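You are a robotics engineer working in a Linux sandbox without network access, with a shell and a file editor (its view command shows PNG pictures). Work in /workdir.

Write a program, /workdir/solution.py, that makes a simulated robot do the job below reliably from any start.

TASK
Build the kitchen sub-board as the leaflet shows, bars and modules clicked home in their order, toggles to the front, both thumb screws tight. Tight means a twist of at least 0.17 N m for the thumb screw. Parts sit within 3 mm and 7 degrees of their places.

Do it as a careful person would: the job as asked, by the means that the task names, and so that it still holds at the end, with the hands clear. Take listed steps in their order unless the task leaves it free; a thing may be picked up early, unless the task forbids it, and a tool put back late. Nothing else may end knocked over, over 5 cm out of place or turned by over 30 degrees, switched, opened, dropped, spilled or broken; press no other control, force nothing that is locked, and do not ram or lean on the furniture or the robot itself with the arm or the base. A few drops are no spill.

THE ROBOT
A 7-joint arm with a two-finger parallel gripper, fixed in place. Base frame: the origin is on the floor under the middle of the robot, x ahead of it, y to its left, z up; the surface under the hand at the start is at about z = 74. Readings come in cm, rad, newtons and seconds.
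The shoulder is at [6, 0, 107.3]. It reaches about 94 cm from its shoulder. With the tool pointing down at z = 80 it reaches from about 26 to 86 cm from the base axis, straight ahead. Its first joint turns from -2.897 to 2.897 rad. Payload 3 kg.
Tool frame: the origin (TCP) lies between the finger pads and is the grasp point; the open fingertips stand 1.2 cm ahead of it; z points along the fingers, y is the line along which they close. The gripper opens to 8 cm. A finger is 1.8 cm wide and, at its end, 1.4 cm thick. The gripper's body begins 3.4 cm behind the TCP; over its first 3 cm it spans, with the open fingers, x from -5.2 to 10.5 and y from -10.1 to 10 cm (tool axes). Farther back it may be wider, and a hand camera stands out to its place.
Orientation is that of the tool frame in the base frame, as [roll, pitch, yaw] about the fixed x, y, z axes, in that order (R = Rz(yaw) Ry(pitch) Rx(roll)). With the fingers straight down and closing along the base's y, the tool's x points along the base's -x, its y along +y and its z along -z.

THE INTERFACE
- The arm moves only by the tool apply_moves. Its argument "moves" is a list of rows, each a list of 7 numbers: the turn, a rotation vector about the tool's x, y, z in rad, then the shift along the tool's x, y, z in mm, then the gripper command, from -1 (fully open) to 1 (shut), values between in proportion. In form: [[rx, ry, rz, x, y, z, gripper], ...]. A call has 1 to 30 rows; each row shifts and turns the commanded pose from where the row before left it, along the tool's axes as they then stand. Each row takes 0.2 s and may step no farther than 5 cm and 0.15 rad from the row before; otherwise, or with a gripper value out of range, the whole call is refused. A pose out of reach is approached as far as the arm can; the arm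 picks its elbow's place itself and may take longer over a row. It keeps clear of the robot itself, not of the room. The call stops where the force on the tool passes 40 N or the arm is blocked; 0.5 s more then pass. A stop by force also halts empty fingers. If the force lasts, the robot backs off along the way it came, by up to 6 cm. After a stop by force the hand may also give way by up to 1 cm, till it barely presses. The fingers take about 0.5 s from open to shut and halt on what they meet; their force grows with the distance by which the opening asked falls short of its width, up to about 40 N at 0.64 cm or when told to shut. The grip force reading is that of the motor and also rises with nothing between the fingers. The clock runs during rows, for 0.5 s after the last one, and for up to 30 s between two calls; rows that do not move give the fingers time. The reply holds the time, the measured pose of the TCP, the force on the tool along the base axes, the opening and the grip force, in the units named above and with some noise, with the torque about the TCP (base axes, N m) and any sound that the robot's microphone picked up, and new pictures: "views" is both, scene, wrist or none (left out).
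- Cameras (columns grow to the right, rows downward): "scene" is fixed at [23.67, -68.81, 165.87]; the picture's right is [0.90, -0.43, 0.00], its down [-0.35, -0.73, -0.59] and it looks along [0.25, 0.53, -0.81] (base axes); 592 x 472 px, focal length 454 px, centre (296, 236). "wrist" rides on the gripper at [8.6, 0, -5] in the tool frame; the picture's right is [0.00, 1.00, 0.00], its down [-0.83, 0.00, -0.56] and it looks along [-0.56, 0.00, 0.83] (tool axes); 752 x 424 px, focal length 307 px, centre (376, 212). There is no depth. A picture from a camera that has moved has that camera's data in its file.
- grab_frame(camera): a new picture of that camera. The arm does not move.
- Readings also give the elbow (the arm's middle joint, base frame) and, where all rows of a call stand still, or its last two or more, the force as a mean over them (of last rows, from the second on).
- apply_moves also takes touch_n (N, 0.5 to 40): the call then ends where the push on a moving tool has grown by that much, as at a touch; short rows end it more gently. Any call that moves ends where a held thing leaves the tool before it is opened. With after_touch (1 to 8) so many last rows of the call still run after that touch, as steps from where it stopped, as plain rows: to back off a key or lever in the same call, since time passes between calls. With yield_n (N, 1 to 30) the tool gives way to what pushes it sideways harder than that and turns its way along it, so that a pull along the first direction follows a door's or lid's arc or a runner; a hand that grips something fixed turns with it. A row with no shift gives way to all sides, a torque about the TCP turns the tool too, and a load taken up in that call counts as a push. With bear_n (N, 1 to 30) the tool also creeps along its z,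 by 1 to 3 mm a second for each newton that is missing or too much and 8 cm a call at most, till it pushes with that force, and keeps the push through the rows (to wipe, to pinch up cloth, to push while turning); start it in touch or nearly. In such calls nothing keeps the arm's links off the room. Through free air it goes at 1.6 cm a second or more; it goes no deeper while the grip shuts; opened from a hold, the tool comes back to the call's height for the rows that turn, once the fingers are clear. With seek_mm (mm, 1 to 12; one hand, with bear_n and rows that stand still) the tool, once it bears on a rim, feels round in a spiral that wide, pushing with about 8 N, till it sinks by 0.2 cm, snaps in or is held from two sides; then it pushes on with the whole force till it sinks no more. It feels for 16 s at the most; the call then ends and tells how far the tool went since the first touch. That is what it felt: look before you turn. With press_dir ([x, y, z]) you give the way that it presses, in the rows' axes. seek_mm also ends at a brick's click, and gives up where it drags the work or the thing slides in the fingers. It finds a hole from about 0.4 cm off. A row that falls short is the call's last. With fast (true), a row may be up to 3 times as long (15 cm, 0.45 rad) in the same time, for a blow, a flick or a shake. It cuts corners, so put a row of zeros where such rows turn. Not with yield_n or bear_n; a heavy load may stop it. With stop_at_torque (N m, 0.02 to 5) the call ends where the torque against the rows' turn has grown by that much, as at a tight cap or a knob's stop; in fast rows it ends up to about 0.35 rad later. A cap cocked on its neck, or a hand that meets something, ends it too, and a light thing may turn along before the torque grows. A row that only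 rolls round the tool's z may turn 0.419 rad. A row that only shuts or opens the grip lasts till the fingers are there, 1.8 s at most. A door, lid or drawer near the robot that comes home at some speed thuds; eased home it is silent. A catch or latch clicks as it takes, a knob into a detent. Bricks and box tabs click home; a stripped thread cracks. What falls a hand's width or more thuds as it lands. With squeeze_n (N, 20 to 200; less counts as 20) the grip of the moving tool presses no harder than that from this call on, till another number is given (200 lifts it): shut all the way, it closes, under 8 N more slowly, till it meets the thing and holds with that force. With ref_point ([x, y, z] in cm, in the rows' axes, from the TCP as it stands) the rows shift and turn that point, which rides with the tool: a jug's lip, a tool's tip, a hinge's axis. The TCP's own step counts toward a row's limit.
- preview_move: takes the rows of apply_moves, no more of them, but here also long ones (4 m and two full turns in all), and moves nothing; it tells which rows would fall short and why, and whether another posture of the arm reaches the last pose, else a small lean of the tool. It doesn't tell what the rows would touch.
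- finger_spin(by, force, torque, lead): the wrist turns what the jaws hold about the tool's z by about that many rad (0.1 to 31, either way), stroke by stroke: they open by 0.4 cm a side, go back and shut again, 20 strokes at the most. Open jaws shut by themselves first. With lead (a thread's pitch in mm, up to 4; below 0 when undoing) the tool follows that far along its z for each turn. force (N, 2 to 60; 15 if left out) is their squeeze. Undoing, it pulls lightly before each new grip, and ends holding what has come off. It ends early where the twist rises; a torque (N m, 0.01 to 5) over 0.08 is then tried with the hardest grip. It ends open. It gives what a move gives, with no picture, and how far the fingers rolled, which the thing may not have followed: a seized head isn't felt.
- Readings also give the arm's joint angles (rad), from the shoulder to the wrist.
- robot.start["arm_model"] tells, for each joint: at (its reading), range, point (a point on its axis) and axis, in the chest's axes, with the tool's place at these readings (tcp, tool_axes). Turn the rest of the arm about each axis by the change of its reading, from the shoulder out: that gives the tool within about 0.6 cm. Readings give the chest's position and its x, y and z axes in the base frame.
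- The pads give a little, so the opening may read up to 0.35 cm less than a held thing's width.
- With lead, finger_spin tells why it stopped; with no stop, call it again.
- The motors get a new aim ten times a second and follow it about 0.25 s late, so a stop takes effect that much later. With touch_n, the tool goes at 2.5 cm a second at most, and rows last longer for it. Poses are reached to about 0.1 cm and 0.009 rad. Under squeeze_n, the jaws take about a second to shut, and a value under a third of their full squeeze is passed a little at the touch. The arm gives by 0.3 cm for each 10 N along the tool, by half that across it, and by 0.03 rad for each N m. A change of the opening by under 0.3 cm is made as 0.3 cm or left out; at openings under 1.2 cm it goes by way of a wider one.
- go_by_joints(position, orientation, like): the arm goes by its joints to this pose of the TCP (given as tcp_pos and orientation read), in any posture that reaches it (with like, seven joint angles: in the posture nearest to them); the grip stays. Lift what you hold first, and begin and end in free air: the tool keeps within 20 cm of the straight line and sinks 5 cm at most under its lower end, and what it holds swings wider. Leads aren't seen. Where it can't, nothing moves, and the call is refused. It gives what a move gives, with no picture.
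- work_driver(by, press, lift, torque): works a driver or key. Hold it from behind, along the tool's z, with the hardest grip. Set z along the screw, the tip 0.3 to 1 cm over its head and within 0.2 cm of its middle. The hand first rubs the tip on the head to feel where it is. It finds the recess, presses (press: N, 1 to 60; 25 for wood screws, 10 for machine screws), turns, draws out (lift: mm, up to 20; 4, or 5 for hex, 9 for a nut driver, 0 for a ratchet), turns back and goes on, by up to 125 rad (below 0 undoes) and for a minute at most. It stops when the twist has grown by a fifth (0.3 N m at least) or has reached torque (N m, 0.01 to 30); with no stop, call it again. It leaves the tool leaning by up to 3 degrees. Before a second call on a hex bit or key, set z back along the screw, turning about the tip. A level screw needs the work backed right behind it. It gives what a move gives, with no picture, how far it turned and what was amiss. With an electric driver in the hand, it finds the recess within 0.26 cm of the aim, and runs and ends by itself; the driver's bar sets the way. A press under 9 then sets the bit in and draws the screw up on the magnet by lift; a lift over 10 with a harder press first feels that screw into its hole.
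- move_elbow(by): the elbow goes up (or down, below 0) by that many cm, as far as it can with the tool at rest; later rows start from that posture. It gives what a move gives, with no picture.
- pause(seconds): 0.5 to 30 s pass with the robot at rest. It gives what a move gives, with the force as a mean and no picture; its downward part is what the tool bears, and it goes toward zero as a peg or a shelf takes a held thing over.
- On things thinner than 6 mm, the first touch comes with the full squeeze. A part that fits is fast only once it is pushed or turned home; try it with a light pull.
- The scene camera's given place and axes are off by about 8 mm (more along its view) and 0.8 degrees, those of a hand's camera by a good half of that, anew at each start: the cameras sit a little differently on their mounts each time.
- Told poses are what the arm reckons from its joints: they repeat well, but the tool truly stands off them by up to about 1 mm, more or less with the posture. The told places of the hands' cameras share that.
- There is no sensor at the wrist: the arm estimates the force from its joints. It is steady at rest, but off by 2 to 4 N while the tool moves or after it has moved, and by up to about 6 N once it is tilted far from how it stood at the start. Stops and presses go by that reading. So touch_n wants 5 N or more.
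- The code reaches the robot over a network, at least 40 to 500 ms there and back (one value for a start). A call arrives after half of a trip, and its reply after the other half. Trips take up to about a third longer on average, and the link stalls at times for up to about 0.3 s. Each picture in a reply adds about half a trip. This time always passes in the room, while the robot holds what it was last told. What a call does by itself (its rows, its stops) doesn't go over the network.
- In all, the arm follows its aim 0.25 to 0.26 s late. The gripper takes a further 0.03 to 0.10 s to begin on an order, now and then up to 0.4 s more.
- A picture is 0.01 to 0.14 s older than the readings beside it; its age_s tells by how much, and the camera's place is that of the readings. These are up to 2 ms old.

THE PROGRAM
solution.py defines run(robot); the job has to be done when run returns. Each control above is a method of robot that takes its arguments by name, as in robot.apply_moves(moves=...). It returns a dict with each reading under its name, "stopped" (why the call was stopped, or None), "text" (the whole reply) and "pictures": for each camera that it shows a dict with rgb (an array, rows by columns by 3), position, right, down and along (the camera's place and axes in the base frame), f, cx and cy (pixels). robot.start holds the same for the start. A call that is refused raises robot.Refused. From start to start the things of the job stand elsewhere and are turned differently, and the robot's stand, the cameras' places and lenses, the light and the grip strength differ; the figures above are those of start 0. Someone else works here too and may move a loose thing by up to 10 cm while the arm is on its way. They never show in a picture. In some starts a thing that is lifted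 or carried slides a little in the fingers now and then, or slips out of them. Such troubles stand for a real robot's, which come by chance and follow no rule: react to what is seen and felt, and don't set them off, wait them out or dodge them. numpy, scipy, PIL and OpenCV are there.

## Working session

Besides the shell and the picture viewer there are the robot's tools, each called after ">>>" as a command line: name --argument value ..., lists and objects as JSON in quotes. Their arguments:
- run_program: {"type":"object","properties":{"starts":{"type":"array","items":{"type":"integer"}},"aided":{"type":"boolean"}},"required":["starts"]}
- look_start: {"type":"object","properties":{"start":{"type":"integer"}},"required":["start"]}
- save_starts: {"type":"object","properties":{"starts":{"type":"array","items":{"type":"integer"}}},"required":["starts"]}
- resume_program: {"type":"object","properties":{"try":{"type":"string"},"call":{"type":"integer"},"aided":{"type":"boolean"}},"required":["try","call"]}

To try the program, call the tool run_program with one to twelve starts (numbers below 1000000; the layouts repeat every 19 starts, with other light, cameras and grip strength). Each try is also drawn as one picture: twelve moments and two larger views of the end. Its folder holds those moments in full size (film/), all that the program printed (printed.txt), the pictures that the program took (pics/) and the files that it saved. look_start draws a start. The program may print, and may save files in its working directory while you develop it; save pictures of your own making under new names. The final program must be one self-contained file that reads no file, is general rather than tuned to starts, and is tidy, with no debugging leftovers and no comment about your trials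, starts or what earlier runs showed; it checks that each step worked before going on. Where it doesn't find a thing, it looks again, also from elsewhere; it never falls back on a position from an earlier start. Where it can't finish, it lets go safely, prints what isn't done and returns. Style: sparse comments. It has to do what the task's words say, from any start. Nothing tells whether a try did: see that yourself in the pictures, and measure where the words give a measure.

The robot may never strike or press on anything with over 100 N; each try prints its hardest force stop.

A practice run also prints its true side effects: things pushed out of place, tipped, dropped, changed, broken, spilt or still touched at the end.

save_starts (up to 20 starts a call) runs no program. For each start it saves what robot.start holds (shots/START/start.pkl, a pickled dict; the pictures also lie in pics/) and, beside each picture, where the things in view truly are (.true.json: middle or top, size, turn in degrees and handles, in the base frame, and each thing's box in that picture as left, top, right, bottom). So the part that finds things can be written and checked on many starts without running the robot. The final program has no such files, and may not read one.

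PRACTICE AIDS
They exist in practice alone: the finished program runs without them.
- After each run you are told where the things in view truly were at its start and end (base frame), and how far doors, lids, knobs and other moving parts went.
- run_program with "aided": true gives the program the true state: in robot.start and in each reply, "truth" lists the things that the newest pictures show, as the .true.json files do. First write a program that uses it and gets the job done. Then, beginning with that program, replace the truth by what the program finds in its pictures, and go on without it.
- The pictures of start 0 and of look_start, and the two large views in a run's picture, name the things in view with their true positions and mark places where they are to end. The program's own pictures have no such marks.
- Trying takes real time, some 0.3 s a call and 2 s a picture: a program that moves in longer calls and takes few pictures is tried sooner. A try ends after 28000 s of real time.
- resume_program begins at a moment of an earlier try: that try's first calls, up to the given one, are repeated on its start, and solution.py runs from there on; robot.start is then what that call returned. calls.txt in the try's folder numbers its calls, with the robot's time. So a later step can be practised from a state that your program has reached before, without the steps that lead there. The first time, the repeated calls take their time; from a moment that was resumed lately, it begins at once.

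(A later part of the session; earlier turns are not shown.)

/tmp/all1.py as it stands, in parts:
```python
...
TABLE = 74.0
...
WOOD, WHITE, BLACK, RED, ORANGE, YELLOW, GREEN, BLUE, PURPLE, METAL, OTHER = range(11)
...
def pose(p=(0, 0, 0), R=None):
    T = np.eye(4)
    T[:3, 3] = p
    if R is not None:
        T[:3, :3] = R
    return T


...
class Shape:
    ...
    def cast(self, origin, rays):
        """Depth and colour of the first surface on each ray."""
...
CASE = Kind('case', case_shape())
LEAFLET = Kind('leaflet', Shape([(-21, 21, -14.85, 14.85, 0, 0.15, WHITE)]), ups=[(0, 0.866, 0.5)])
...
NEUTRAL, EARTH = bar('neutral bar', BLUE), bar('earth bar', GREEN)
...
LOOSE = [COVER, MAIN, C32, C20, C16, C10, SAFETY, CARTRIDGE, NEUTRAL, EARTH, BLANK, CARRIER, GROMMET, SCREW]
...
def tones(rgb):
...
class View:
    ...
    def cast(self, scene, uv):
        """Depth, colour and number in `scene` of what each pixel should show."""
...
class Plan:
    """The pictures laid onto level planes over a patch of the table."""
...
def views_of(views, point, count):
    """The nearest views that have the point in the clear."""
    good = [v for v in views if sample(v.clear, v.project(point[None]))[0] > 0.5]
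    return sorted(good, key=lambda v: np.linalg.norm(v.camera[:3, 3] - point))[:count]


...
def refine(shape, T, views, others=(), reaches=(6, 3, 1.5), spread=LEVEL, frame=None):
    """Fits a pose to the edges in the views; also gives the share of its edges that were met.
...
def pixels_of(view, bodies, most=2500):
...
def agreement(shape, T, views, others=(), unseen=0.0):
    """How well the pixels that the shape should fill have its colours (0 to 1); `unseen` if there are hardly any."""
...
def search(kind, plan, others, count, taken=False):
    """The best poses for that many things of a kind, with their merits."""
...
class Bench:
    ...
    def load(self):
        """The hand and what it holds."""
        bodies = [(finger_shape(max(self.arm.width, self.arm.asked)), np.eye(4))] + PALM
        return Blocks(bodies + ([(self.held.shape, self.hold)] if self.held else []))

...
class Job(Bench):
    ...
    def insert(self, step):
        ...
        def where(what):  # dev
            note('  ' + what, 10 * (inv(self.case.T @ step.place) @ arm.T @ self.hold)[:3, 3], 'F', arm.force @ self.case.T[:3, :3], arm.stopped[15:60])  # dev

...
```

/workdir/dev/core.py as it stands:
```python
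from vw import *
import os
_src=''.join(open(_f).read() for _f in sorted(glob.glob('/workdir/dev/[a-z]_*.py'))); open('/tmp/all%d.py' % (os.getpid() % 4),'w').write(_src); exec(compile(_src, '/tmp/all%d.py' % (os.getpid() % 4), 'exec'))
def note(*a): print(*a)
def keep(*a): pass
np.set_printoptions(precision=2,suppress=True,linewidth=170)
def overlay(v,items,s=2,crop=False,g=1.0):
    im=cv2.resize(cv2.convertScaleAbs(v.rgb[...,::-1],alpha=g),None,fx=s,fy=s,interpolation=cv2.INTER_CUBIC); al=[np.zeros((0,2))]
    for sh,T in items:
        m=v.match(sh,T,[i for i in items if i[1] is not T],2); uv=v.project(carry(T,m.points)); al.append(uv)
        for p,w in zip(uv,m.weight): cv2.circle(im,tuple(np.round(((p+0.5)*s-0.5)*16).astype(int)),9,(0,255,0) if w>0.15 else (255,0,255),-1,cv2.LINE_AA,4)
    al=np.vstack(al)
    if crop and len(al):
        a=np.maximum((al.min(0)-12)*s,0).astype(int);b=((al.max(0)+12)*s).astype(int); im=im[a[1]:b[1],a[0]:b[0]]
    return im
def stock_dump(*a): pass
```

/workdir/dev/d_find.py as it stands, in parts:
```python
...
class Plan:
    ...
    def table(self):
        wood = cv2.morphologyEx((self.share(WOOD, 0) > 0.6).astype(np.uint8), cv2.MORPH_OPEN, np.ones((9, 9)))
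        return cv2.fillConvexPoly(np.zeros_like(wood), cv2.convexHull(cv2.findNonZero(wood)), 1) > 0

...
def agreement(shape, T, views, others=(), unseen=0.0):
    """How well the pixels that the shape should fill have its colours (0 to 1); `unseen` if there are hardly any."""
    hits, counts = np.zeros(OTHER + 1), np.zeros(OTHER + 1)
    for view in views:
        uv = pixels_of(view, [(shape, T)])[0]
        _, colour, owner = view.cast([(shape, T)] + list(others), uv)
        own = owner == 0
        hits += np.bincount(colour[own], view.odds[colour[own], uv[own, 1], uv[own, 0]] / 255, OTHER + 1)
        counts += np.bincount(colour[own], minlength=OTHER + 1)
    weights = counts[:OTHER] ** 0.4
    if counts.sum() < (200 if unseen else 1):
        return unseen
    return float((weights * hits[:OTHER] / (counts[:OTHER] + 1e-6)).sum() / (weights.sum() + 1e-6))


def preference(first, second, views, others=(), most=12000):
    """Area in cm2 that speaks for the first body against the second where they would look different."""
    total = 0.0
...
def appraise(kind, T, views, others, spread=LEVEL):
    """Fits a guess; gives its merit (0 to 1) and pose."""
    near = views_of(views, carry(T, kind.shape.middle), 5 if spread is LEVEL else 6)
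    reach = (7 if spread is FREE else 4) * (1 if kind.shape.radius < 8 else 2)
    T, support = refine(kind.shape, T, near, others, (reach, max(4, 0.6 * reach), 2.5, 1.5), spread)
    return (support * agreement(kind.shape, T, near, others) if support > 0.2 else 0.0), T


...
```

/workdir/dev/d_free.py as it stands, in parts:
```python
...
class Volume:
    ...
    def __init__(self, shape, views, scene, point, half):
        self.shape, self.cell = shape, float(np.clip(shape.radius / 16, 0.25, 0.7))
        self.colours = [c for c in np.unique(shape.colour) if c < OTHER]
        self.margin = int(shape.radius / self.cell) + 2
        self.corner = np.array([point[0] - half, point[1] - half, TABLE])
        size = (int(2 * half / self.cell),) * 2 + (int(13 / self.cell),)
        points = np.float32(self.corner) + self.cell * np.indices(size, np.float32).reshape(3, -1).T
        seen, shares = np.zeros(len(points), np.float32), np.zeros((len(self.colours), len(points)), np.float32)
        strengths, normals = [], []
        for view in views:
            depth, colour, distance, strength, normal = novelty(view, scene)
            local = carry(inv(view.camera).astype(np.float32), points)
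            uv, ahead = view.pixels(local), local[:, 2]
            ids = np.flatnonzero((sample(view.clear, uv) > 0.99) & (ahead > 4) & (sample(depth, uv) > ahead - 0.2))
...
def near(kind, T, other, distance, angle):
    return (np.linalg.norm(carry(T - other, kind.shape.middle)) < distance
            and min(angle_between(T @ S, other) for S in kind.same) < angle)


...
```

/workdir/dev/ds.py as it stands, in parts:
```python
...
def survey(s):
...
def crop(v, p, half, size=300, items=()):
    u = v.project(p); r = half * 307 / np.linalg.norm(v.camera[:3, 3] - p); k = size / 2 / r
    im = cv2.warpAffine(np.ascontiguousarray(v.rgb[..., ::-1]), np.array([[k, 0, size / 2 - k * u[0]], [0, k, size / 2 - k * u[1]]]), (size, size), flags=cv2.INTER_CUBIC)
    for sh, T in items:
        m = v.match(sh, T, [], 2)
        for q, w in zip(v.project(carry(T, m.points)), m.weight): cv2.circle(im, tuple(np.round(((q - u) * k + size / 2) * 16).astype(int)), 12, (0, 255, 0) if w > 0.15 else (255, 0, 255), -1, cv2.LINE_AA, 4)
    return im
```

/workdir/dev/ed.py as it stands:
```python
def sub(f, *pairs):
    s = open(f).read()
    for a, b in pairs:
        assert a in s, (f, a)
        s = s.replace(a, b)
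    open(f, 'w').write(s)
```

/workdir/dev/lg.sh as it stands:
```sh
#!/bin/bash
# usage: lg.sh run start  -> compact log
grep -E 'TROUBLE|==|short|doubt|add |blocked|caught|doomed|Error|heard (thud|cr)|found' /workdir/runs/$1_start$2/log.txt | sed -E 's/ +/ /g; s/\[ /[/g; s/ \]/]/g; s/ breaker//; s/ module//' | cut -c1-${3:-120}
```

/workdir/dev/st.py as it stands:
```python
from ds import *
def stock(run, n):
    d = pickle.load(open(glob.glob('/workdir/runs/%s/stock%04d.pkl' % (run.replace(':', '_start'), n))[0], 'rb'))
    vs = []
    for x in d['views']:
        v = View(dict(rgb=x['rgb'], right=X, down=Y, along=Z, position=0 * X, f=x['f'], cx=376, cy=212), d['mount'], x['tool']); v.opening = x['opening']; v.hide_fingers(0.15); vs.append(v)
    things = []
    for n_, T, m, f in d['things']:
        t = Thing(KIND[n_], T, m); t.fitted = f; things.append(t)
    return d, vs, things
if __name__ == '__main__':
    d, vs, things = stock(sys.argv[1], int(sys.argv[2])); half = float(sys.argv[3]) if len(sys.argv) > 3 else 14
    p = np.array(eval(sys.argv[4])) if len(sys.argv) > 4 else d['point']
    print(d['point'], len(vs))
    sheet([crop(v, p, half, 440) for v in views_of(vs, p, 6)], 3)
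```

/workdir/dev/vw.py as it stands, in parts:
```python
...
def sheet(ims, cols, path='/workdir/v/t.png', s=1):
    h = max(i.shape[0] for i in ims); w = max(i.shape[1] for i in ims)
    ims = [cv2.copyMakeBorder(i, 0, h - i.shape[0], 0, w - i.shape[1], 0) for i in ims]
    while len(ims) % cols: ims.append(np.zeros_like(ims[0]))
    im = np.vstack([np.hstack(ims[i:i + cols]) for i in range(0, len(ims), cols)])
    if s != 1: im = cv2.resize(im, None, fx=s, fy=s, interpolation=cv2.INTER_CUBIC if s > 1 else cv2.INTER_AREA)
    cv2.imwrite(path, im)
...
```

View /workdir/v/t.png

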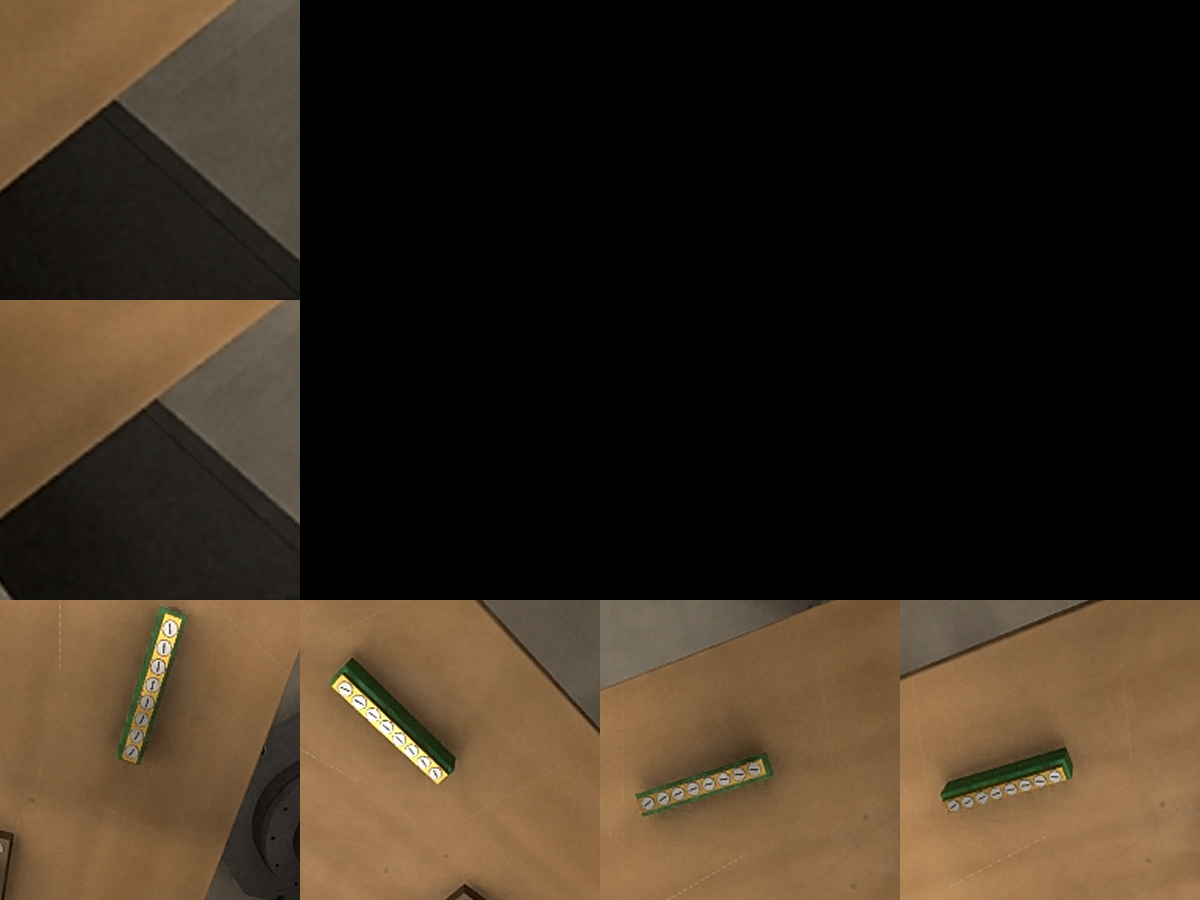

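```bash
cd /workdir; dev/lg.sh 025 31 | grep -v 'short\|final \[0.51\|final \[0. 0. 5' ; echo; dev/lg.sh 025 22 | grep -v 'short\|final \[0.51\|final \[0. 0. 5'
```

```text
0 doomed [np.int64(1), np.int64(2), np.int64(5), np.int64(7), np.int64(12), np.int64(15)]
41 add screw block 0.73 [28.35 60.57 74.99] [-0. 0. 1.]
41 found 23 [0. 0. 0.6 0.6 0.6 0.6 0.6 0.6 0.6 0.6 0.6 0.6 0.6 0.51 0.6 0.6 0.6 0.51 0.49 0.48 0.52 0.6 0.6]
41 == grommet final [0. 0. 2.52] 0.98 [0.02] [59.98 24.28 75.26] t=94
73 TROUBLE the grommet does not go in [38.5 46.86 81.66] t=201
94 == grommet final [0. 0. 2.52] 0.98 [0.] [60.31 23.8 75.23] t=245
120 == grommet final [0. 0. 1.66] 0.98 [0.02] [57.58 16.65 75.27] t=294
131 heard thud
131 TROUBLE DROPPED grommet [55.22 24.16 86.37] t=318
143 add grommet 0.57 [55.53 23.35 75.24] [0. 0. 1.]
143 == grommet final [0. 0. 1.66] 0.98 [0.] [55.53 23.35 75.24] t=345
153 heard thud
153 TROUBLE it slipped out of the fingers [46.88 38.3 86.22] t=372
164 add grommet 0.67 [43.51 34.43 75.23] [-0. -0. 1.]
164 == grommet final [0. 0. 1.66] 0.98 [0.] [43.51 34.43 75.23] t=393
190 == grommet final [0. 0. 1.66] 0.98 [0.02] [65.68 16.58 75.27] t=453
202 TROUBLE DROPPED grommet [54.75 52.59 85.86] t=486
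214 add grommet 0.46 [31.79 29.36 75.24] [0. -0. 1.]
214 == grommet final [0.23 0. 1.66] 0.98 [0.] [31.79 29.36 75.24] t=508
224 TROUBLE the grommet does not come with the fingers [32.07 29.52 75.69] t=530
276 add grommet 0.71 [51.32 52.35 76.06] [-0.02 1. -0.05]
276 == grommet aside [0. 1.11 2.09] 2.86 [2.89] [51.32 52.35 76.06] t=669
286 TROUBLE it slipped out of the fingers [53.51 47.58 86.53] t=702
298 add grommet 0.74 [52.88 49.2 76.09] [-0. -1. 0.08]
298 == grommet aside [0. 1.11 1.45] 2.86 [4.8] [52.88 49.2 76.09] t=732
314 == grommet final [0. 0. 1.66] 0.98 [0.02] [78.5 13.85 75.27] t=780
340 == grommet aside [0. -1.25 2.52] 2.86 [30.] [67.1 20.4 74.49] t=841
357 == grommet aside [0. -1.25 2.52] 2.86 [30.] [67.1 20.4 74.49] t=875
373 == grommet final [0. 0. 1.66] 0.98 [0.] [67.1 20.4 75.23] t=908
404 TROUBLE the grommet is upside down [58.05 50.32 85.43] t=967
417 == grommet aside [1.17 0. 0.17] 0.98 [34.98] [58.09 50.32 77.34] t=995
435 == grommet aside [0.93 0. 2.52] 0.98 [35.] [67.1 20.4 75.43] t=1031
453 == grommet final [0. 0. 1.66] 0.98 [0.] [67.1 20.4 75.23] t=1070
479 == neutral bar aside [0. 0.92 1.18] 2.36 [29.98] [63.27 31.24 74.72] t=1129
498 == neutral bar aside [0. 0. 1.92] 1.38 [60.] [67.1 23.8 77.99] t=1177
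517 == neutral bar final [2.68 0. 3.14] 0.82 [0.] [67.1 23.8 75.18] t=1222
548 == earth bar final [-2.68 0. 3.14] 0.82 [0.02] [49.66 27.03 75.21] t=1278
559 TROUBLE DROPPED earth bar [55.72 42.87 87.93] t=1301
570 add earth bar 0.67 [66.94 40.73 74.69] [-0. 1. -0.]
570 == earth bar aside [2.68 0.92 1.18] 2.36 [0.] [66.94 40.73 74.69] t=1323
587 == earth bar aside [0. 1.05 1.18] 2.36 [30.] [67.1 23.8 74.69] t=1362
602 TROUBLE it slipped out of the fingers [65.96 23.68 83.02] t=1392
614 add earth bar 0.71 [62.81 23.83 74.69] [0. 1. 0.]
614 == earth bar aside [0. 1.05 1.18] 2.36 [30.] [62.81 23.83 74.69] t=1421
632 == earth bar aside [0. 0. 1.92] 1.38 [60.] [68.8 18.71 77.99] t=1458
652 == earth bar final [-2.68 0. 3.14] 0.82 [0.] [68.8 18.71 75.18] t=1502
696 TROUBLE it slipped out of the fingers [42.32 54.48 90.66] t=1595
707 add main switch 0.67 [45.68 71.22 75.77] [1. 0. -0.]
707 == main switch aside [1.91 0. 5.78] 4.48 [0.] [45.68 71.22 75.77] t=1622
725 == main switch aside [0.38 0. 6.06] 4.48 [30.] [67.1 17.01 75.77] t=1661
780 TROUBLE DROPPED safety switch [32.21 63.82 90.72] t=1771
792 doubt 20 A 0.00 0.60
792 doubt thumb screw 0.00 0.60
792 doubt screw block 0.30 0.60
792 add 20 A 0.71 [37.24 74.45 77.69] [0. 0. 1.]
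792 add thumb screw 0.50 [23.82 60.6 74.87] [0.84 -0. 0.54]
792 add safety switch 0.70 [31.62 63.85 78.78] [-0.2 -0.23 0.95]
792 add thumb screw 0.50 [23.82 60.61 74.84] [0.67 0.5 0.54]
792 add screw block 0.49 [28.11 60.16 74.99] [-0. 0. 1.]
792 == safety switch final [0. 0. 6.35] 4.48 [17.68] [31.62 63.85 78.78] t=1799
827 == surge carrier aside [1.01 0.71 1.76] 2.52 [14.98] [7.66 83.33 74.87] t=1890
846 == surge carrier aside [1.01 3.18 4.66] 1.81 [45.] [11.13 66.26 74.87] t=1925
900 == surge cartridge aside [-0.99 0. 2.94] 4.48 [29.99] [18.52 52.49 74.85] t=2029
918 == surge cartridge final [0.5 0. 2.94] 4.48 [0.] [11.13 66.26 75.78] t=2076
944 == 32 A aside [0. -0.45 6.36] 1.74 [30.] [32. 81.43 77.69] t=2121
1000 TROUBLE it slipped out of the fingers [32.57 42.26 81.84] t=2225
1012 add 20 A 0.69 [32.12 42.16 77.69] [-0. -0. 1.]
1012 == 20 A final [0.25 0. 6.63] 4.48 [0.] [32.12 42.16 77.69] t=2255
1033 == 16 A aside [0. 1.79 6.36] 1.74 [30.] [36.37 78.65 77.7] t=2290
1044 heard thud
1044 TROUBLE it slipped out of the fingers [14.88 70.57 91.11] t=2314
1055 add 16 A 0.70 [16.47 69.09 77.69] [0. -0. 1.]
1064 TROUBLE DROPPED 16 A [46.21 51.37 90.58] t=2354
1076 add 16 A 0.69 [63.32 54.16 74.87] [-1. -0. -0.]
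1076 == 16 A aside [0. -1.79 4.11] 1.74 [30.] [21.75 83.5 77.69] t=2382
1086 TROUBLE it slipped out of the fingers [20.11 81.77 89.3] t=2401
1098 add 16 A 0.72 [16.44 80.96 77.68] [0. -0. 1.]
1098 == 16 A aside [0. -0.45 4.67] 1.74 [15.] [16.44 80.96 77.68] t=2428
1143 == 20 A final [0.76 0. 5.78] 4.48 [0.] [37.24 74.4 77.69] t=2512
1154 TROUBLE it slipped out of the fingers [37.41 73.71 90.78] t=2532
1165 add 20 A 0.65 [39.76 71.44 74.87] [-1. -0. -0.]
1165 == 10 A aside [0. 0.45 4.67] 1.74 [0.02] [40.19 66.12 77.7] t=2556
1184 == 20 A aside [-0.76 0. 5.49] 4.48 [0.] [39.76 71.44 74.87] t=2595
1195 heard thud
1195 TROUBLE it slipped out of the fingers [22.85 74.36 86.26] t=2617
1206 add 20 A 0.68 [28.66 75.68 74.87] [-1. 0. -0.]
1206 == 20 A aside [-0.76 0. 5.49] 4.48 [0.] [28.66 75.68 74.87] t=2640
1224 == 20 A aside [-1.01 0. 6.06] 4.48 [30.] [-0.74 78.15 74.87] t=2676
1262 == drag 16 A [63.32 54.16 74.87] [63.11 54.35 76.94] [1.3 -0.75 0.]
1283 add 16 A 0.70 [64.56 53.62 74.87] [-1. -0. -0.]
1283 == 16 A aside [-1.01 0. 5.49] 4.48 [0.] [64.56 53.62 74.87] t=2804
1301 == 16 A aside [-1.01 0. 6.06] 4.48 [35.] [77.27 0.03 74.87] t=2839
1358 TROUBLE DROPPED 10 A [55.83 41.05 90.64] t=2948
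1370 add 10 A 0.66 [56.66 41.11 78.54] [-0.92 -0.14 0.37]
1370 == 10 A aside [-0.76 0. 6.06] 4.48 [53.67] [56.66 41.11 78.54] t=2976
1415 == blank aside [0. -1.35 3.55] 1.74 [15.] [25.27 81.12 77.3] t=3078
1471 == drag cover [84.54 38.85 75.95] [80.94 38.83 77.9] [-3. 0. 0.]
1492 add cover 0.72 [82.45 38.87 75.93] [0. 0. 1.]
1492 == cover final [-2.21 -5.49 4.59] 0.72 [0.] [82.45 38.87 75.93] t=3274
1502 heard thud
1502 TROUBLE it slipped out of the fingers [76.54 37.88 96.41] t=3291
1512 add cover 0.70 [82.07 38.7 75.93] [-0. 0. 1.]
1512 == cover final [-0.55 -5.49 3.96] 0.72 [0.] [82.07 38.7 75.93] t=3315
1536 == thumb screw final [0.24 0. 3.08] 2.44 [0.02] [29.6 57.81 76.11] t=3359
1565 == thumb screw rough [1.03 -0.58 2.41] 2.10 [34.38] [23.83 60.61 74.84] t=3571
1576 TROUBLE it slipped out of the fingers [22.56 60.83 78.73] t=3595
1588 add thumb screw 0.60 [23.22 60.45 75.22] [1. -0. 0.]
1588 == thumb screw rough [0.37 -0.37 1.31] 2.70 [0.] [23.22 60.45 75.22] t=3627
1616 add thumb screw 0.59 [17.87 59.58 75.22] [1. 0. 0.]
1616 == thumb screw aside [0.72 0. 2.1] 2.44 [0.] [17.87 59.58 75.22] t=3691
1648 add thumb screw 0.58 [18.09 59.56 75.22] [1. -0. 0.]
1648 == thumb screw final [1.08 0. 2.94] 2.44 [55.] [18.09 59.56 75.22] t=3768

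0 doomed [np.int64(6), np.int64(8), np.int64(9), np.int64(10), np.int64(11), np.int64(18)]
41 add screw block 0.54 [5.86 48.25 75.] [-0. -0. 1.]
41 found 23 [0. 0. 0.58 0.47 0.49 0.57 0.48 0.51 0.5 0.52 0.58 0.51 0.33 0.47 0.57 0.6 0.38 0.36 0.32 0.32 0.52 0.5 0.54
41 == grommet final [0. 0. 1.66] 0.98 [0.03] [37.6 12.91 75.3] t=91
69 == grommet final [0. 0. 1.66] 0.98 [0.03] [50.65 0.42 75.3] t=176
94 == grommet final [0. 0. 1.66] 0.98 [0.03] [63.04 3.24 75.3] t=224
119 == grommet final [0. 0. 1.66] 0.98 [0.03] [67.92 -7.24 75.3] t=282
147 == neutral bar final [2.68 0. 3.14] 0.82 [0.03] [43.48 6.02 75.24] t=334
156 TROUBLE the neutral bar does not come with the fingers [45.53 4.33 77.19] t=350
167 add neutral bar 0.31 [39.86 10.32 75.18] [-0. -0. 1.]
167 add neutral bar 0.31 [39.85 10.32 75.22] [-0.01 -0. 1.]
167 == neutral bar final [2.68 0. 3.14] 0.82 [0.36] [39.85 10.32 75.22] t=374
194 == earth bar aside [0. 0.92 1.18] 2.36 [30.02] [57.62 16.01 74.76] t=436
213 == earth bar aside [0. 0. 1.92] 1.38 [60.] [58.35 11.34 77.99] t=482
232 == earth bar final [-2.68 0. 3.14] 0.82 [0.] [60.05 9.65 75.18] t=520
274 TROUBLE DROPPED main switch [35.36 40.31 90.37] t=594
286 add main switch 0.59 [44.44 51.22 77.66] [0. 0.78 -0.62]
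286 == main switch aside [0. 1.79 2.42] 3.54 [23.57] [44.44 51.22 77.66] t=621
304 == main switch aside [0. 0.45 4.11] 3.54 [45.] [58.36 7.95 78.09] t=670
323 == main switch final [0. 0. 4.67] 3.54 [0.] [58.36 7.95 77.69] t=712
349 == safety switch aside [1.91 0. 6.06] 4.48 [29.97] [11.01 55.82 75.85] t=764
400 == surge carrier aside [0.76 0. 1.76] 2.52 [0.03] [3.46 68.85 74.96] t=867
415 == surge carrier aside [1.01 -3.18 4.66] 1.81 [45.] [-2.79 65.59 74.87] t=896
444 heard thud
444 TROUBLE DROPPED surge carrier [8.29 59.95 89.33] t=954
456 add surge carrier 0.61 [6.79 63.79 76.2] [0. -0. 1.]
487 == surge cartridge aside [0.75 0. 1.79] 4.48 [0.03] [11.97 41.25 74.91] t=1042
502 == surge cartridge aside [0.99 0. 2.94] 4.48 [30.] [-1.09 63.9 74.84] t=1073
522 == surge cartridge final [0.5 0. 2.94] 4.48 [0.] [-1.09 63.9 75.78] t=1119
533 TROUBLE DROPPED surge cartridge [38.89 37.95 87.88] t=1144
545 add surge cartridge 0.60 [37.08 40.45 84.28] [-0.01 -0.01 1.]
547 == surge cartridge final [0.5 0. 2.94] 4.48 [0.61] [37.09 40.43 84.28] t=1194
582 TROUBLE DROPPED 32 A [41.31 34.26 90.58] t=1251
594 add 32 A 0.62 [52.24 44.89 77.65] [-0. 0.78 -0.62]
594 == 32 A aside [0. 1.35 1.85] 1.74 [23.6] [52.24 44.89 77.65] t=1279
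611 == 32 A aside [0. 0.45 4.11] 1.74 [45.] [58.36 7.95 78.09] t=1326
675 TROUBLE DROPPED 20 A [42.71 32.98 90.5] t=1458
687 add 20 A 0.53 [50.36 26.48 78.73] [-0.94 0.08 0.34]
687 == 20 A aside [-1.01 0. 6.35] 4.48 [11.08] [50.36 26.48 78.73] t=1485
834 == blank rough [0.71 -0.26 3.49] 6.60 [17.19] [30.81 76.5 74.97] t=1760
866 add blank 0.62 [15.82 63.89 74.87] [1. -0. -0.]
871 == blank aside [1.01 0. 6.06] 4.48 [30.] [15.84 63.88 74.87] t=1845
927 == cover final [-0. -5.49 3.96] 0.72 [0.03] [79.25 19.85 76.] t=1963
946 == thumb screw final [-0.24 0. 2.94] 2.44 [0.03] [7.89 46.11 76.17] t=2022
955 TROUBLE DROPPED thumb screw [28.31 38.48 88.02] t=2042
967 add thumb screw 0.55 [28.47 38.32 81.24] [-0.02 0.03 1.]
975 == thumb screw final [-0.24 0. 2.94] 2.44 [0.03] [3.98 50.13 76.18] t=2248
```

```bash
cd /workdir/dev; export OMP_NUM_THREADS=1 OPENBLAS_NUM_THREADS=1; cat > /tmp/a.py <<'E'
import sys; sys.path.insert(0,'/workdir/dev')
from st import *
ims=[]
d,vs,things=stock('025:22',167); p=np.array([39.86,10.32,75.18])
m,T=search(NEUTRAL,Plan(vs,pose((*p[:2],TABLE)),(10,10),0.2),[t.body for t in things],1)[0]
print(m, refine(NEUTRAL.shape,T,vs,(),(1.5,))[1], agreement(NEUTRAL.shape,T,vs))
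for v in views_of(vs,p,4):
    uv=pixels_of(v,[(NEUTRAL.shape,T)])[0]; _,c,o=v.cast([(NEUTRAL.shape,T)],uv); tn=tones(v.rgb)
    for k in np.unique(c[o==0]):
        u,w=uv[(o==0)&(c==k)].T; print('  colour',k,len(u),(v.odds[:,w,u].mean(1)/255),np.median(tn[w,u],0), np.median(v.rgb[w,u],0))
    ims+=[crop(v,p,5.5,340),crop(v,p,5.5,340,[(NEUTRAL.shape,T)])]
sheet(ims,4)
E
python /tmp/a.py
```

```text
0.313126213881142 0.5720804126171916 0.5462405722059037
  colour 5 70 [0.06 0.55 0.26 0.   0.   0.   0.01 0.09 0.03 0.55 0.  ] [-0.47 -0.1  -0.11] [133.5 111.   93. ]
  colour 7 852 [0.04 0.12 0.18 0.   0.01 0.   0.01 0.54 0.1  0.13 0.  ] [-0.75 -0.16 -0.43] [85. 79. 92.]
  colour 9 1005 [0.24 0.68 0.03 0.   0.01 0.03 0.   0.   0.   0.72 0.  ] [-0.38 -0.05  0.13] [172. 144. 108.]
  colour 5 181 [0.5  0.2  0.04 0.   0.03 0.17 0.05 0.   0.   0.4  0.  ] [-0.18  0.06 -0.06] [149. 123.  78.]
  colour 7 948 [0.04 0.1  0.24 0.   0.   0.01 0.01 0.56 0.05 0.11 0.  ] [-0.73 -0.17 -1.04] [48. 44. 49.]
  colour 9 850 [0.09 0.73 0.01 0.   0.02 0.08 0.07 0.   0.   0.82 0.  ] [-0.48  0.02  0.59] [255. 245. 192.]
  colour 5 6 [0.33 0.65 0.01 0.   0.01 0.   0.   0.   0.   0.66 0.  ] [-0.28 -0.02  0.1 ] [175.5 142.   96.5]
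  colour 7 572 [0.11 0.27 0.33 0.   0.01 0.01 0.01 0.18 0.07 0.29 0.  ] [-0.43 -0.12 -0.34] [102.  84.  79.]
  colour 9 808 [0.26 0.72 0.01 0.   0.   0.01 0.   0.   0.   0.74 0.  ] [-0.38 -0.04  0.26] [194. 164. 127.]
  colour 5 207 [0.47 0.11 0.32 0.   0.02 0.02 0.   0.06 0.01 0.14 0.  ] [-0.16 -0.03 -0.61] [95. 73. 51.]
  colour 7 875 [0.   0.01 0.22 0.   0.   0.   0.   0.74 0.02 0.02 0.  ] [-0.95 -0.16 -1.18] [40. 41. 49.]
  colour 9 577 [0.24 0.74 0.01 0.   0.   0.01 0.   0.   0.   0.75 0.  ] [-0.33 -0.04  0.12] [196. 167. 128.]
```

View /workdir/v/t.png

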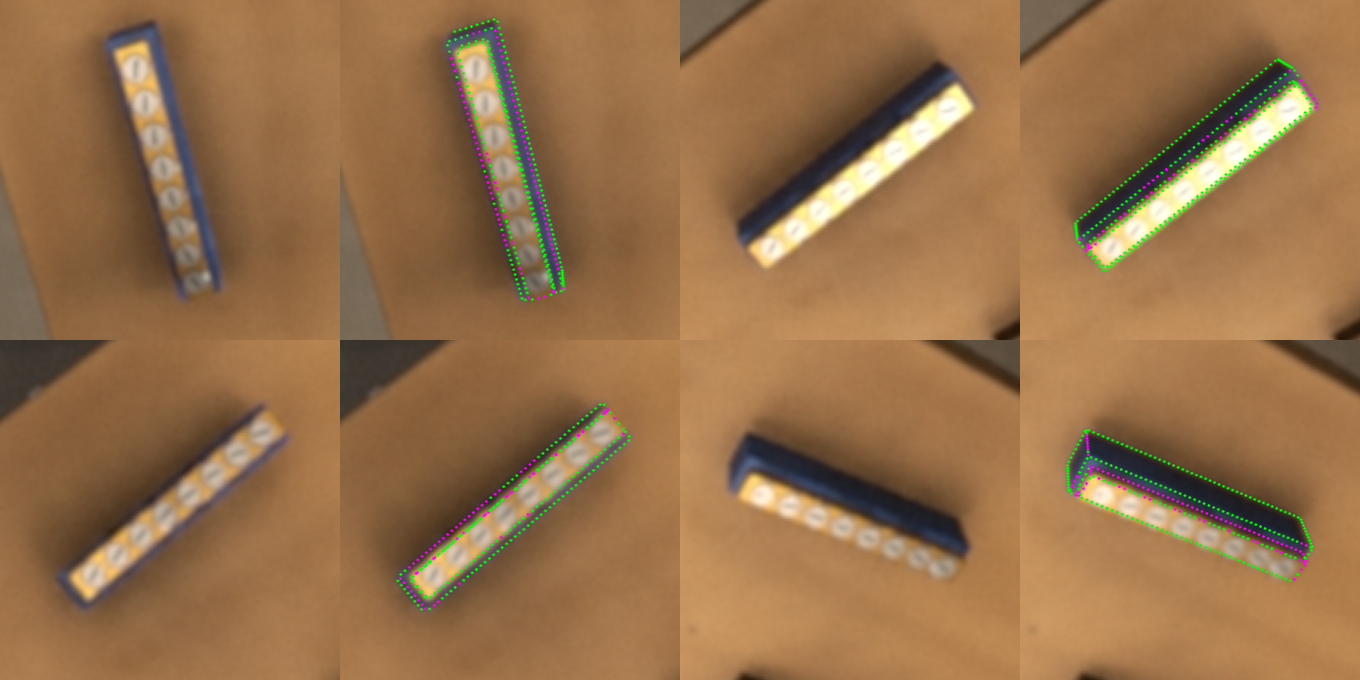

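```bash
cd /workdir/dev; export OMP_NUM_THREADS=1 OPENBLAS_NUM_THREADS=1; cat > stat.py <<'E'
import sys, re, glob, pickle, numpy as np
def vec(s): return np.array(re.search(r'\[([^\]]*)\]', s).group(1).split(), float)
want = sys.argv[1]
for f in sorted(sum((glob.glob('/workdir/runs/%s_start*/log.txt' % r) for r in sys.argv[2:]), [])):
    cur = None; out = []
    def flush():
        if cur and out and re.search(want, cur): print(f.split('/')[3][4:], cur, sign, ' '.join(out))
    for l in open(f):
        w = l.split()
        if len(w) < 3: continue
        if w[1] == '==':
            flush(); out = []; sign = ''
            cur = None if 'final' not in l else '%s %s z%.1f x%.1f' % (w[0], w[2], vec(l)[2], vec(l)[0])
        elif cur and w[1] in ('touch', 'seek', 'press', 'tip'):
            v = vec(l); out.append('%s(%.1f %.1f %.1f)' % (w[1][:2], *v))
        elif cur and w[1] == 'case':
            d = pickle.load(open(f[:-7] + 'v%04d_hand.pkl' % int(w[0]), 'rb')); sign = '+' if d['tool'][:3, 0] @ d['items'][1][1][:3, 0] > 0 else '-'
        elif cur and w[1] == 'after': out.append('after %s %s' % (w[2], np.round(vec(l), 1)))
        elif cur and w[1] == 'TROUBLE' and out: out.append('TROUBLE')
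    flush()
E
mv stat.py sta.py; python sta.py grommet 024 025 | cut -c1-220
```

```text
start21 63 grommet z2.3 x0.5 + to(-0.0 -0.3 20.7) se(1.1 1.0 20.2) to(-0.7 0.4 20.7) se(-1.2 -0.4 -0.2) pr(-0.9 0.4 -0.2) after 0.65 [-0.3 -0.  -0.5]
start21 93 grommet z3.4 x0.0 + to(0.2 0.6 21.4) se(-1.7 0.0 11.8) to(-0.2 0.3 19.2) se(-2.0 -0.2 11.2) to(0.1 0.2 19.3) se(-2.1 -0.1 11.2) TROUBLE
start21 231 grommet z1.7 x0.0 + to(0.2 0.3 0.4) pr(0.2 0.3 0.3) after 0.66 [-0.4  0.3 -0.9]
start22 41 grommet z1.7 x0.0 + to(-0.3 0.2 20.1) se(-1.1 -0.3 -1.0) pr(-1.1 0.3 -1.0) after 0.63 [-0.  -0.3 -0.4]
start22 69 grommet z1.7 x0.0 + to(0.4 0.2 20.4) se(-1.0 -0.1 -1.0) pr(-1.0 0.4 -1.1) after 0.66 [-0.4 -0.   0. ]
start22 94 grommet z1.7 x0.0 - to(-0.6 0.3 19.7) se(1.1 0.1 -1.3) pr(1.1 0.8 -1.6) after 0.71 [ 0.3  0.1 -0.2]
start22 119 grommet z1.7 x0.0 - to(-0.2 -0.5 -0.3) pr(-0.2 0.1 -0.6) after 0.66 [ 0.  -0.4 -0.2]
start30 41 grommet z1.7 x0.0 + to(0.1 0.4 21.8) se(-0.4 0.1 0.7) pr(-0.6 0.6 0.5) after 0.74 [-1.   0.2 -0.7]
start30 90 grommet z2.3 x0.5 + to(-0.0 -0.3 20.6) se(-1.2 -0.2 -0.3) pr(-0.9 0.5 -0.3) after 0.74 [-0.6  0.2 -0.6]
start30 156 grommet z2.5 x-0.5 + to(-0.5 0.3 21.7) se(0.4 -0.1 0.6) pr(0.3 0.6 0.5) after 0.66 [-0.2  0.2  0.1]
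start31 41 grommet z2.5 x0.0 + to(-0.2 0.3 19.4) se(-2.0 -0.4 12.4) to(0.3 0.4 21.0) se(-3.4 -0.4 13.5) to(-0.3 0.1 16.8) se(-3.0 -0.4 13.1) TROUBLE
start31 94 grommet z2.5 x0.0 + to(0.1 0.2 0.2) pr(-0.1 0.4 0.1) after 0.71 [-0.9  0.2 -1.1]
start31 164 grommet z1.7 x0.0 - to(-0.5 -0.1 21.5) se(0.2 -0.3 0.5) pr(0.3 0.4 0.3) after 0.69 [ 0.9 -0.5 -0.4]
start31 314 grommet z1.7 x0.0 - to(-0.1 0.4 -0.7) pr(-0.2 0.5 -0.8) after 0.64 [ 0.2  0.3 -0.5]
start31 373 grommet z1.7 x0.0 + to(-0.3 -0.2 4.2) pr(-0.3 0.6 4.1) ti(-0.1 -0.7 3.9) TROUBLE
start31 453 grommet z1.7 x0.0 - to(-0.1 0.2 19.7) se(0.5 -0.3 -1.2) pr(0.5 0.5 -1.3) after 0.73 [ 0.4  0.  -0.5]
start32 87 grommet z1.7 x-0.2 + to(-0.1 0.1 21.7) se(0.6 -0.6 0.2) pr(0.5 -0.1 0.1) after 0.73 [-0.5 -0.2 -0.9]
start32 155 grommet z1.7 x0.0 + to(0.0 0.1 -0.1) pr(0.0 0.2 -0.2) after 0.73 [-0.9  0.2 -0.9]
start32 236 grommet z1.7 x0.0 - to(0.0 0.3 3.7) pr(-0.0 0.3 3.6) ti(-0.1 -0.1 4.4) TROUBLE
start32 323 grommet z1.7 x0.0 - to(-0.5 0.5 25.4) se(0.8 -0.5 4.2) pr(0.9 0.5 4.1) ti(0.5 -0.1 4.0) TROUBLE
start32 400 grommet z1.7 x0.0 - to(-0.1 0.1 21.5) se(-1.0 -0.5 0.2) pr(-0.9 0.2 0.2) after 0.71 [ 0.3 -0.2 -1.1]
start32 598 grommet z1.7 x0.0 - to(-0.1 -0.2 0.3) pr(-0.1 -0.1 0.1) after 0.65 [ 0.1 -0.4  0.2]
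```

```bash
cd /workdir/dev; export OMP_NUM_THREADS=1 OPENBLAS_NUM_THREADS=1; python sta.py 'neutral|earth|cover|thumb' 025 | cut -c1-200;  python sta.py 'main|safety|surge|blank| [0-9][0-9] z' 025 | grep -E 'se\(|ti\(|TROU' | cut -c1-200; python sta.py 'main|safety|surge|blank| [0-9][0-9] z' 025 | wc -l; grep -h 'spin\|check' ../runs/025*/log.txt | cut -c1-150; grep -h inspect ../runs/025*/log.txt | awk '{for(i=1;i<=NF;i++) if ($i ~ /^0\.[0-9][0-9]$/) {if ($i<0.45) print; break}}' | cut -c1-80
```

```text
start22 167 neutral z3.1 x2.7 - to(0.0 0.9 1.9) ti(0.4 0.1 0.5) after 0.32 [0.1 0.1 0.3]
start22 232 earth z3.1 x-2.7 + to(-0.2 0.5 1.7) ti(0.1 -0.8 0.5) after 0.39 [-0.  -0.1 -0.3]
start22 927 cover z4.0 x-0.0 + to(0.2 0.5 0.7) after 0.54 [0.1 0.2 0.3]
start22 946 thumb z2.9 x-0.2  after 0.69 [ 0.5 -0.2 -0.3]
start22 975 thumb z2.9 x-0.2 + to(0.3 -0.4 4.6) after 0.66 [ 0.7 -0.5  0. ]
start30 275 neutral z3.1 x2.7 + to(-0.1 0.4 1.2) ti(0.3 0.1 0.8) after 0.46 [ 0.5 -0.1  0.9]
start30 1482 cover z4.0 x-1.1 + to(0.3 0.8 0.6) after 0.61 [-0.3  0.4  0. ]
start30 1504 thumb z3.1 x0.2 + to(-0.1 -0.9 5.2) after 0.69 [ 0.1 -0.7  0.6]
start30 1534 thumb z3.1 x-0.2 - to(0.2 0.1 5.1) after 0.69 [ 0.1 -0.2  0.5]
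start31 517 neutral z3.1 x2.7 + to(0.1 0.5 1.4) ti(-0.1 -0.3 0.4) after 0.37 [0.2 0.  0.3]
start31 652 earth z3.1 x-2.7 - to(0.1 0.3 1.2) ti(-0.2 -0.5 0.4) after 0.56 [-0.2  0.1  1.2]
start31 1512 cover z4.0 x-0.6 + to(0.3 -0.2 0.6) after 0.59 [ 0.  -0.5  0.4]
start31 1536 thumb z3.1 x0.2 + to(-0.3 0.6 8.9) se(0.8 0.2 5.0) after 0.71 [ 0.7 -0.3  0.6]
start31 1648 thumb z2.9 x1.1 + to(0.6 -0.4 4.7) after 0.72 [ 0.1 -0.4  0.5]
start32 621 neutral z3.1 x2.7 + to(0.2 0.5 1.6) ti(-0.3 -0.1 0.5) after 0.42 [-0.1  0.2  1. ]
start32 698 earth z3.1 x-2.7 + to(-0.3 0.3 1.6) ti(-0.2 0.3 0.3) after 0.53 [0.  0.4 0. ]
start32 1780 cover z4.0 x-0.0 + to(0.2 0.6 0.5) after 0.55 [-0.   0.6  0.2]
start32 1800 thumb z3.1 x0.2 + to(-0.2 -0.1 9.5) se(0.6 -1.2 5.4) after 0.64 [ 0.8 -0.6  0.6]
start32 1833 thumb z3.1 x-0.2 - to(-0.1 -0.3 8.9) se(0.9 -0.4 5.1) after 0.63 [ 0.  -0.2  0.5]
start22 632 32 z5.8 x0.5 + to(0.3 1.0 5.2) se(1.1 0.4 0.7) pr(0.6 0.4 -0.1) after 0.44 [0.6 0.6 0.1]
start30 1223 16 z5.8 x0.5 + to(-1.0 2.1 16.5) se(3.5 -2.9 16.3) to(-0.5 1.5 4.2) se(-0.7 0.5 -0.7) pr(-0.7 0.5 -0.7) after 0.60 [-0.1 -0.1  0. ] TROUBLE
44
970   spin 20.25 [ 0.04  0.05 -3.08] 
971   spin 15.71 [ 0.04 -0.05 -5.88] 
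972   spin 2.36 [ 0.34 -0.25 -5.78] the twist at the wrist rose to the torque asked for
973   check 0.02 the twist at the wrist rose to the torque asked for
999   spin 19.90 [ 0.68 -0.63 -0.76] 
1000   spin 15.71 [ 0.68  0.37 -1.56] 
1001   spin 2.36 [ 0.08 -0.93 -1.86] the twist at the wrist rose to the torque asked for
1002   check 0.02 the twist at the wrist rose to the torque asked for
1529   spin 19.37 [-0.46 -0.61 -1.88] 
1530   spin 15.71 [-0.16 -0.81 -3.88] 
1531   spin 2.44 [-0.46 -1.01 -4.48] the twist at the wrist rose to the torque asked for
1532   check 0.02 the twist at the wrist rose to the torque asked for
1558   spin 16.41 [-0.26 -0.41 -1.1 ] 
1559   spin 15.71 [-0.16 -0.91 -4.4 ] 
1560   spin 5.58 [-0.06 -0.31 -4.9 ] the twist at the wrist rose to the torque asked for
1561   check 0.02 the twist at the wrist rose to the torque asked for
1561   spin 19.37 [ 0.63 -0.91 -1.99] 
1562   spin 18.17 [ 1.33 -1.01 -4.49] the twist at the wrist rose to the torque asked for
1563   check 0.02 the twist at the wrist rose to the torque asked for
1677   spin 19.55 [ 0.16 -0.42 -3.06] 
1678   spin 17.98 [ 0.36 -0.92 -4.86] the twist at the wrist rose to the torque asked for
1679   check 0.02 the twist at the wrist rose to the torque asked for
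1828   spin 19.55 [-1.17 -0.42 -0.88] 
1829   spin 15.71 [-0.67 -0.42 -1.28] 
1830   spin 4.12 [-0.57 -0.92 -1.28] the twist at the wrist rose to the torque asked for
1831   check 0.02 the twist at the wrist rose to the torque asked for
1857   spin 16.75 [-0.28 -0.49 -0.05] 
1858   spin 15.71 [-0.88 -0.69 -2.45] 
1859   spin 5.58 [-0.48 -0.29 -2.75] the twist at the wrist rose to the torque asked for
1860   check 0.02 the twist at the wrist rose to the torque asked for
927   inspect grommet 0.44 [ 0.43  0.88 -0.71]
927   inspect neutral bar 0.21 [0.48 0.37 0.46]
927   inspect earth bar 0.30 [0.73 0.42 0.9 ]
927   inspect main switch 0.44 [-0.1   0.43 -0.63]
927   inspect safety switch 0.39 [ 0.51  0.71 -0.19]
927   inspect surge carrier 0.15 [-0.09  0.53 -0.03]
927   inspect surge cartridge 0.39 [ 0.61 -0.82  0.54]
927   inspect 32 A breaker 0.31 [-0.34  0.29 -0.26]
927   inspect 20 A breaker 0.32 [ 1.13  0.4  -0.16]
927   inspect 16 A breaker 0.37 [0.05 0.39 0.28]
927   inspect 20 A breaker 0.41 [ 0.2   0.45 -0.1 ]
927   inspect 16 A breaker 0.44 [-0.08  0.34 -0.18]
1482   inspect neutral bar 0.39 [-0.05  0.09  0.89]
1482   inspect surge carrier 0.33 [ 0.05 -0.06  0.04]
1482   inspect surge cartridge 0.41 [-0.39 -0.26  0.83]
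1471   inspect neutral bar 0.32 [ 0.41 -0.59  1.88]
1471   inspect earth bar 0.44 [ 0.47 -0.39  0.99]
1471   inspect surge carrier 0.27 [ 0.11 -0.25 -0.09]
1471   inspect 20 A breaker 0.43 [ 0.24 -0.29  0.23]
1780   inspect neutral bar 0.31 [0.37 0.04 1.35]
1780   inspect surge carrier 0.25 [ 0.31  0.34 -0.1 ]
1780   inspect surge cartridge 0.41 [-0.19 -0.25  0.92]
```

```bash
cd /workdir; grep -h -A14 'bar final' runs/025_start3[12]/log.txt | grep -E 'final|heard|tip|touch|after' | cut -c1-110; grep -h 'second' runs/025*/log.txt | awk '{print $3}' | sort | uniq -c | head -20 | tr '\n' ';'
```

```text
517 == neutral bar final [2.68 0.   3.14] 0.82 [0.] [67.1  23.8  75.18] t=1222
538   touch [0.05 0.48 1.41] F [ 0.57 -1.27  5.7 ] 
545 heard snap
545   tip 27 [-0.12 -0.29  0.39] [-7.9 -8.8 28.2]
548   after 0.37 [0.24 0.01 0.34] home True
548 == earth bar final [-2.68  0.    3.14] 0.82 [0.02] [49.66 27.03 75.21] t=1278
652 == earth bar final [-2.68  0.    3.14] 0.82 [0.] [68.8  18.71 75.18] t=1502
674   touch [0.13 0.32 1.25] F [-0.35  0.07  6.9 ] 
680 heard snap
680   tip 27 [-0.17 -0.53  0.39] [-9.2 -8.4 26.2]
683   after 0.56 [-0.18  0.11  1.22] home True
683 == main switch final [0.   0.   5.78] 4.48 [0.02] [26.56 47.27 77.7 ] t=1569
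621 == neutral bar final [2.68 0.   3.14] 0.82 [0.01] [ 36.59 -26.54  75.11] t=1722
643   touch [0.16 0.53 1.55] F [1.8 0.7 4.2] 9: the force on the tool changed by as much a
651 heard snap
651   tip 27 [-0.28 -0.13  0.49] [-8.9 -1.8 27.2]
654   after 0.42 [-0.14  0.22  1.01] home True
698 == earth bar final [-2.68  0.    3.14] 0.82 [0.] [ 44.5  -28.25  75.18] t=1903
717   touch [-0.28  0.28  1.6 ] F [0.9 1.1 2.8] 9: the force on the tool changed by as much a
727 heard snap
727   tip 27 [-0.18  0.26  0.28] [-11.   -1.3  27.2]
730   after 0.53 [0.01 0.44 0.05] home True
730 == main switch final [0.   0.   5.78] 4.48 [0.01] [41.02 24.94 77.61] t=1969
      2 0.00;      3 0.02;      2 0.04;      2 0.08;      2 0.09;      3 0.11;      1 0.18;      1 0.33;      1 0.38;      2 0.42;      3 0.43;      1 0.44;      2 0.47;      1 0.49;      1 0.50;      2 0.51;      3 0.52;      3 0.53;      6 0.54;      6 0.55;
```

```bash
cd /workdir/dev; export OMP_NUM_THREADS=1 OPENBLAS_NUM_THREADS=1; cat > /tmp/e.py <<'E'
import sys; sys.path.insert(0, '/workdir/dev')
from ed import sub
sub('d_find.py',
("""    \"\"\"How well the pixels that the shape should fill have its colours (0 to 1); `unseen` if there are hardly any.\"\"\"
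    hits, counts = np.zeros(OTHER + 1), np.zeros(OTHER + 1)
    for view in views:
        uv = pixels_of(view, [(shape, T)])[0]
        _, colour, owner = view.cast([(shape, T)] + list(others), uv)
        own = owner == 0
        hits += np.bincount(colour[own], view.odds[colour[own], uv[own, 1], uv[own, 0]] / 255, OTHER + 1)
        counts += np.bincount(colour[own], minlength=OTHER + 1)
    weights = counts[:OTHER] ** 0.4
    if counts.sum() < (200 if unseen else 1):
""", """    \"\"\"How well the pixels that the shape should fill have its colours (0 to 1); `unseen` if there are hardly any.
    Pixels next to another colour count little, since blur mixes them.\"\"\"
    hits, counts = np.zeros(OTHER + 1), np.zeros(OTHER + 1)
    for view in views:
        uv, stride = pixels_of(view, [(shape, T)])
        _, colour, owner = view.cast([(shape, T)] + list(others), uv)
        painted = np.zeros(np.array(view.clear.shape) + stride, np.uint8)
        painted[uv[:, 1], uv[:, 0]] = colour
        colour, (u, v) = colour[owner == 0], uv[owner == 0].T
        inner = np.all([painted[v + a, u + b] == colour for a, b in stride * np.array([(1, 1), (1, -1), (-1, 1), (-1, -1)])], 0)
        weight = np.where(inner, 1, 0.1 * stride)
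        hits += np.bincount(colour, weight * view.odds[colour, v, u] / 255, OTHER + 1)
        counts += np.bincount(colour, weight, OTHER + 1)
    weights = counts[:OTHER] ** 0.4
    if counts.sum() < (150 if unseen else 1):
"""),
("""    \"\"\"Fits a guess; gives its merit (0 to 1) and pose.\"\"\"
""", """    \"\"\"Fits a guess; gives its merit (0 to 1, less if few views show it) and pose.\"\"\"
"""),
("    return (support * agreement(kind.shape, T, near, others) if support > 0.2 else 0.0), T",
 "    return (min(1, len(near) / 2.5) * support * agreement(kind.shape, T, near, others) if support > 0.2 else 0.0), T"))
sub('d_free.py', ("int(13 / self.cell)", "int(17 / self.cell)"))
E
python /tmp/e.py; cat > t15.py <<'E'
from ds import *
import time
# survey inventory with the best false candidate of each kind
for s in map(int, sys.argv[1:]):
    d = survey(s); vs = d['views']; T = d['case']; t = time.time()
    L = pickle.load(open('cal/L%d.pkl' % s, 'rb')); ref = pickle.load(open('cal/F%d.pkl' % s, 'rb'))
    pl = Plan(vs, T @ pose((-5, 3, 0)), (70, 36), 0.2)
    scene = [(CASE.shape, T), (LEAFLET.shape, L)]
    off = ~ndimage.binary_dilation(pl.table(), iterations=8); out = []
    for kind in LOOSE:
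        f = search(kind, pl, scene, kind.count + 1, off); txt = []
        for k, (merit, P) in enumerate(f):
            good = any(n == kind.name and (near(kind, P, Q, 0.4, 0.3) or kind.alike is not None and near(kind, P @ kind.alike, Q, 0.4, 0.3)) for n, Q in ref)
            if k < kind.count: scene.append((kind.shape, P))
            txt.append('%d%s' % (100 * merit, '' if good else '!'))
        out.append(' '.join(txt) + ' MISS' * (len(f) < kind.count))
    print(s, ' | '.join(out), '%.0fs' % (time.time() - t), flush=True)
E
(python t15.py 0 1 2 3 4 5 6 7 8 > /tmp/a.txt &  python t15.py 9 10 11 12 13 14 15 16 17 18 > /tmp/b.txt; wait); echo 'cover main 32 20 16 10 safety cart neutral earth blank carrier grommet screw'; cat /tmp/a.txt /tmp/b.txt
```

```text
Still running in the background as job /tmp/bash_jobs.1000/c8eb67cf2e1d (pid 16938).
```

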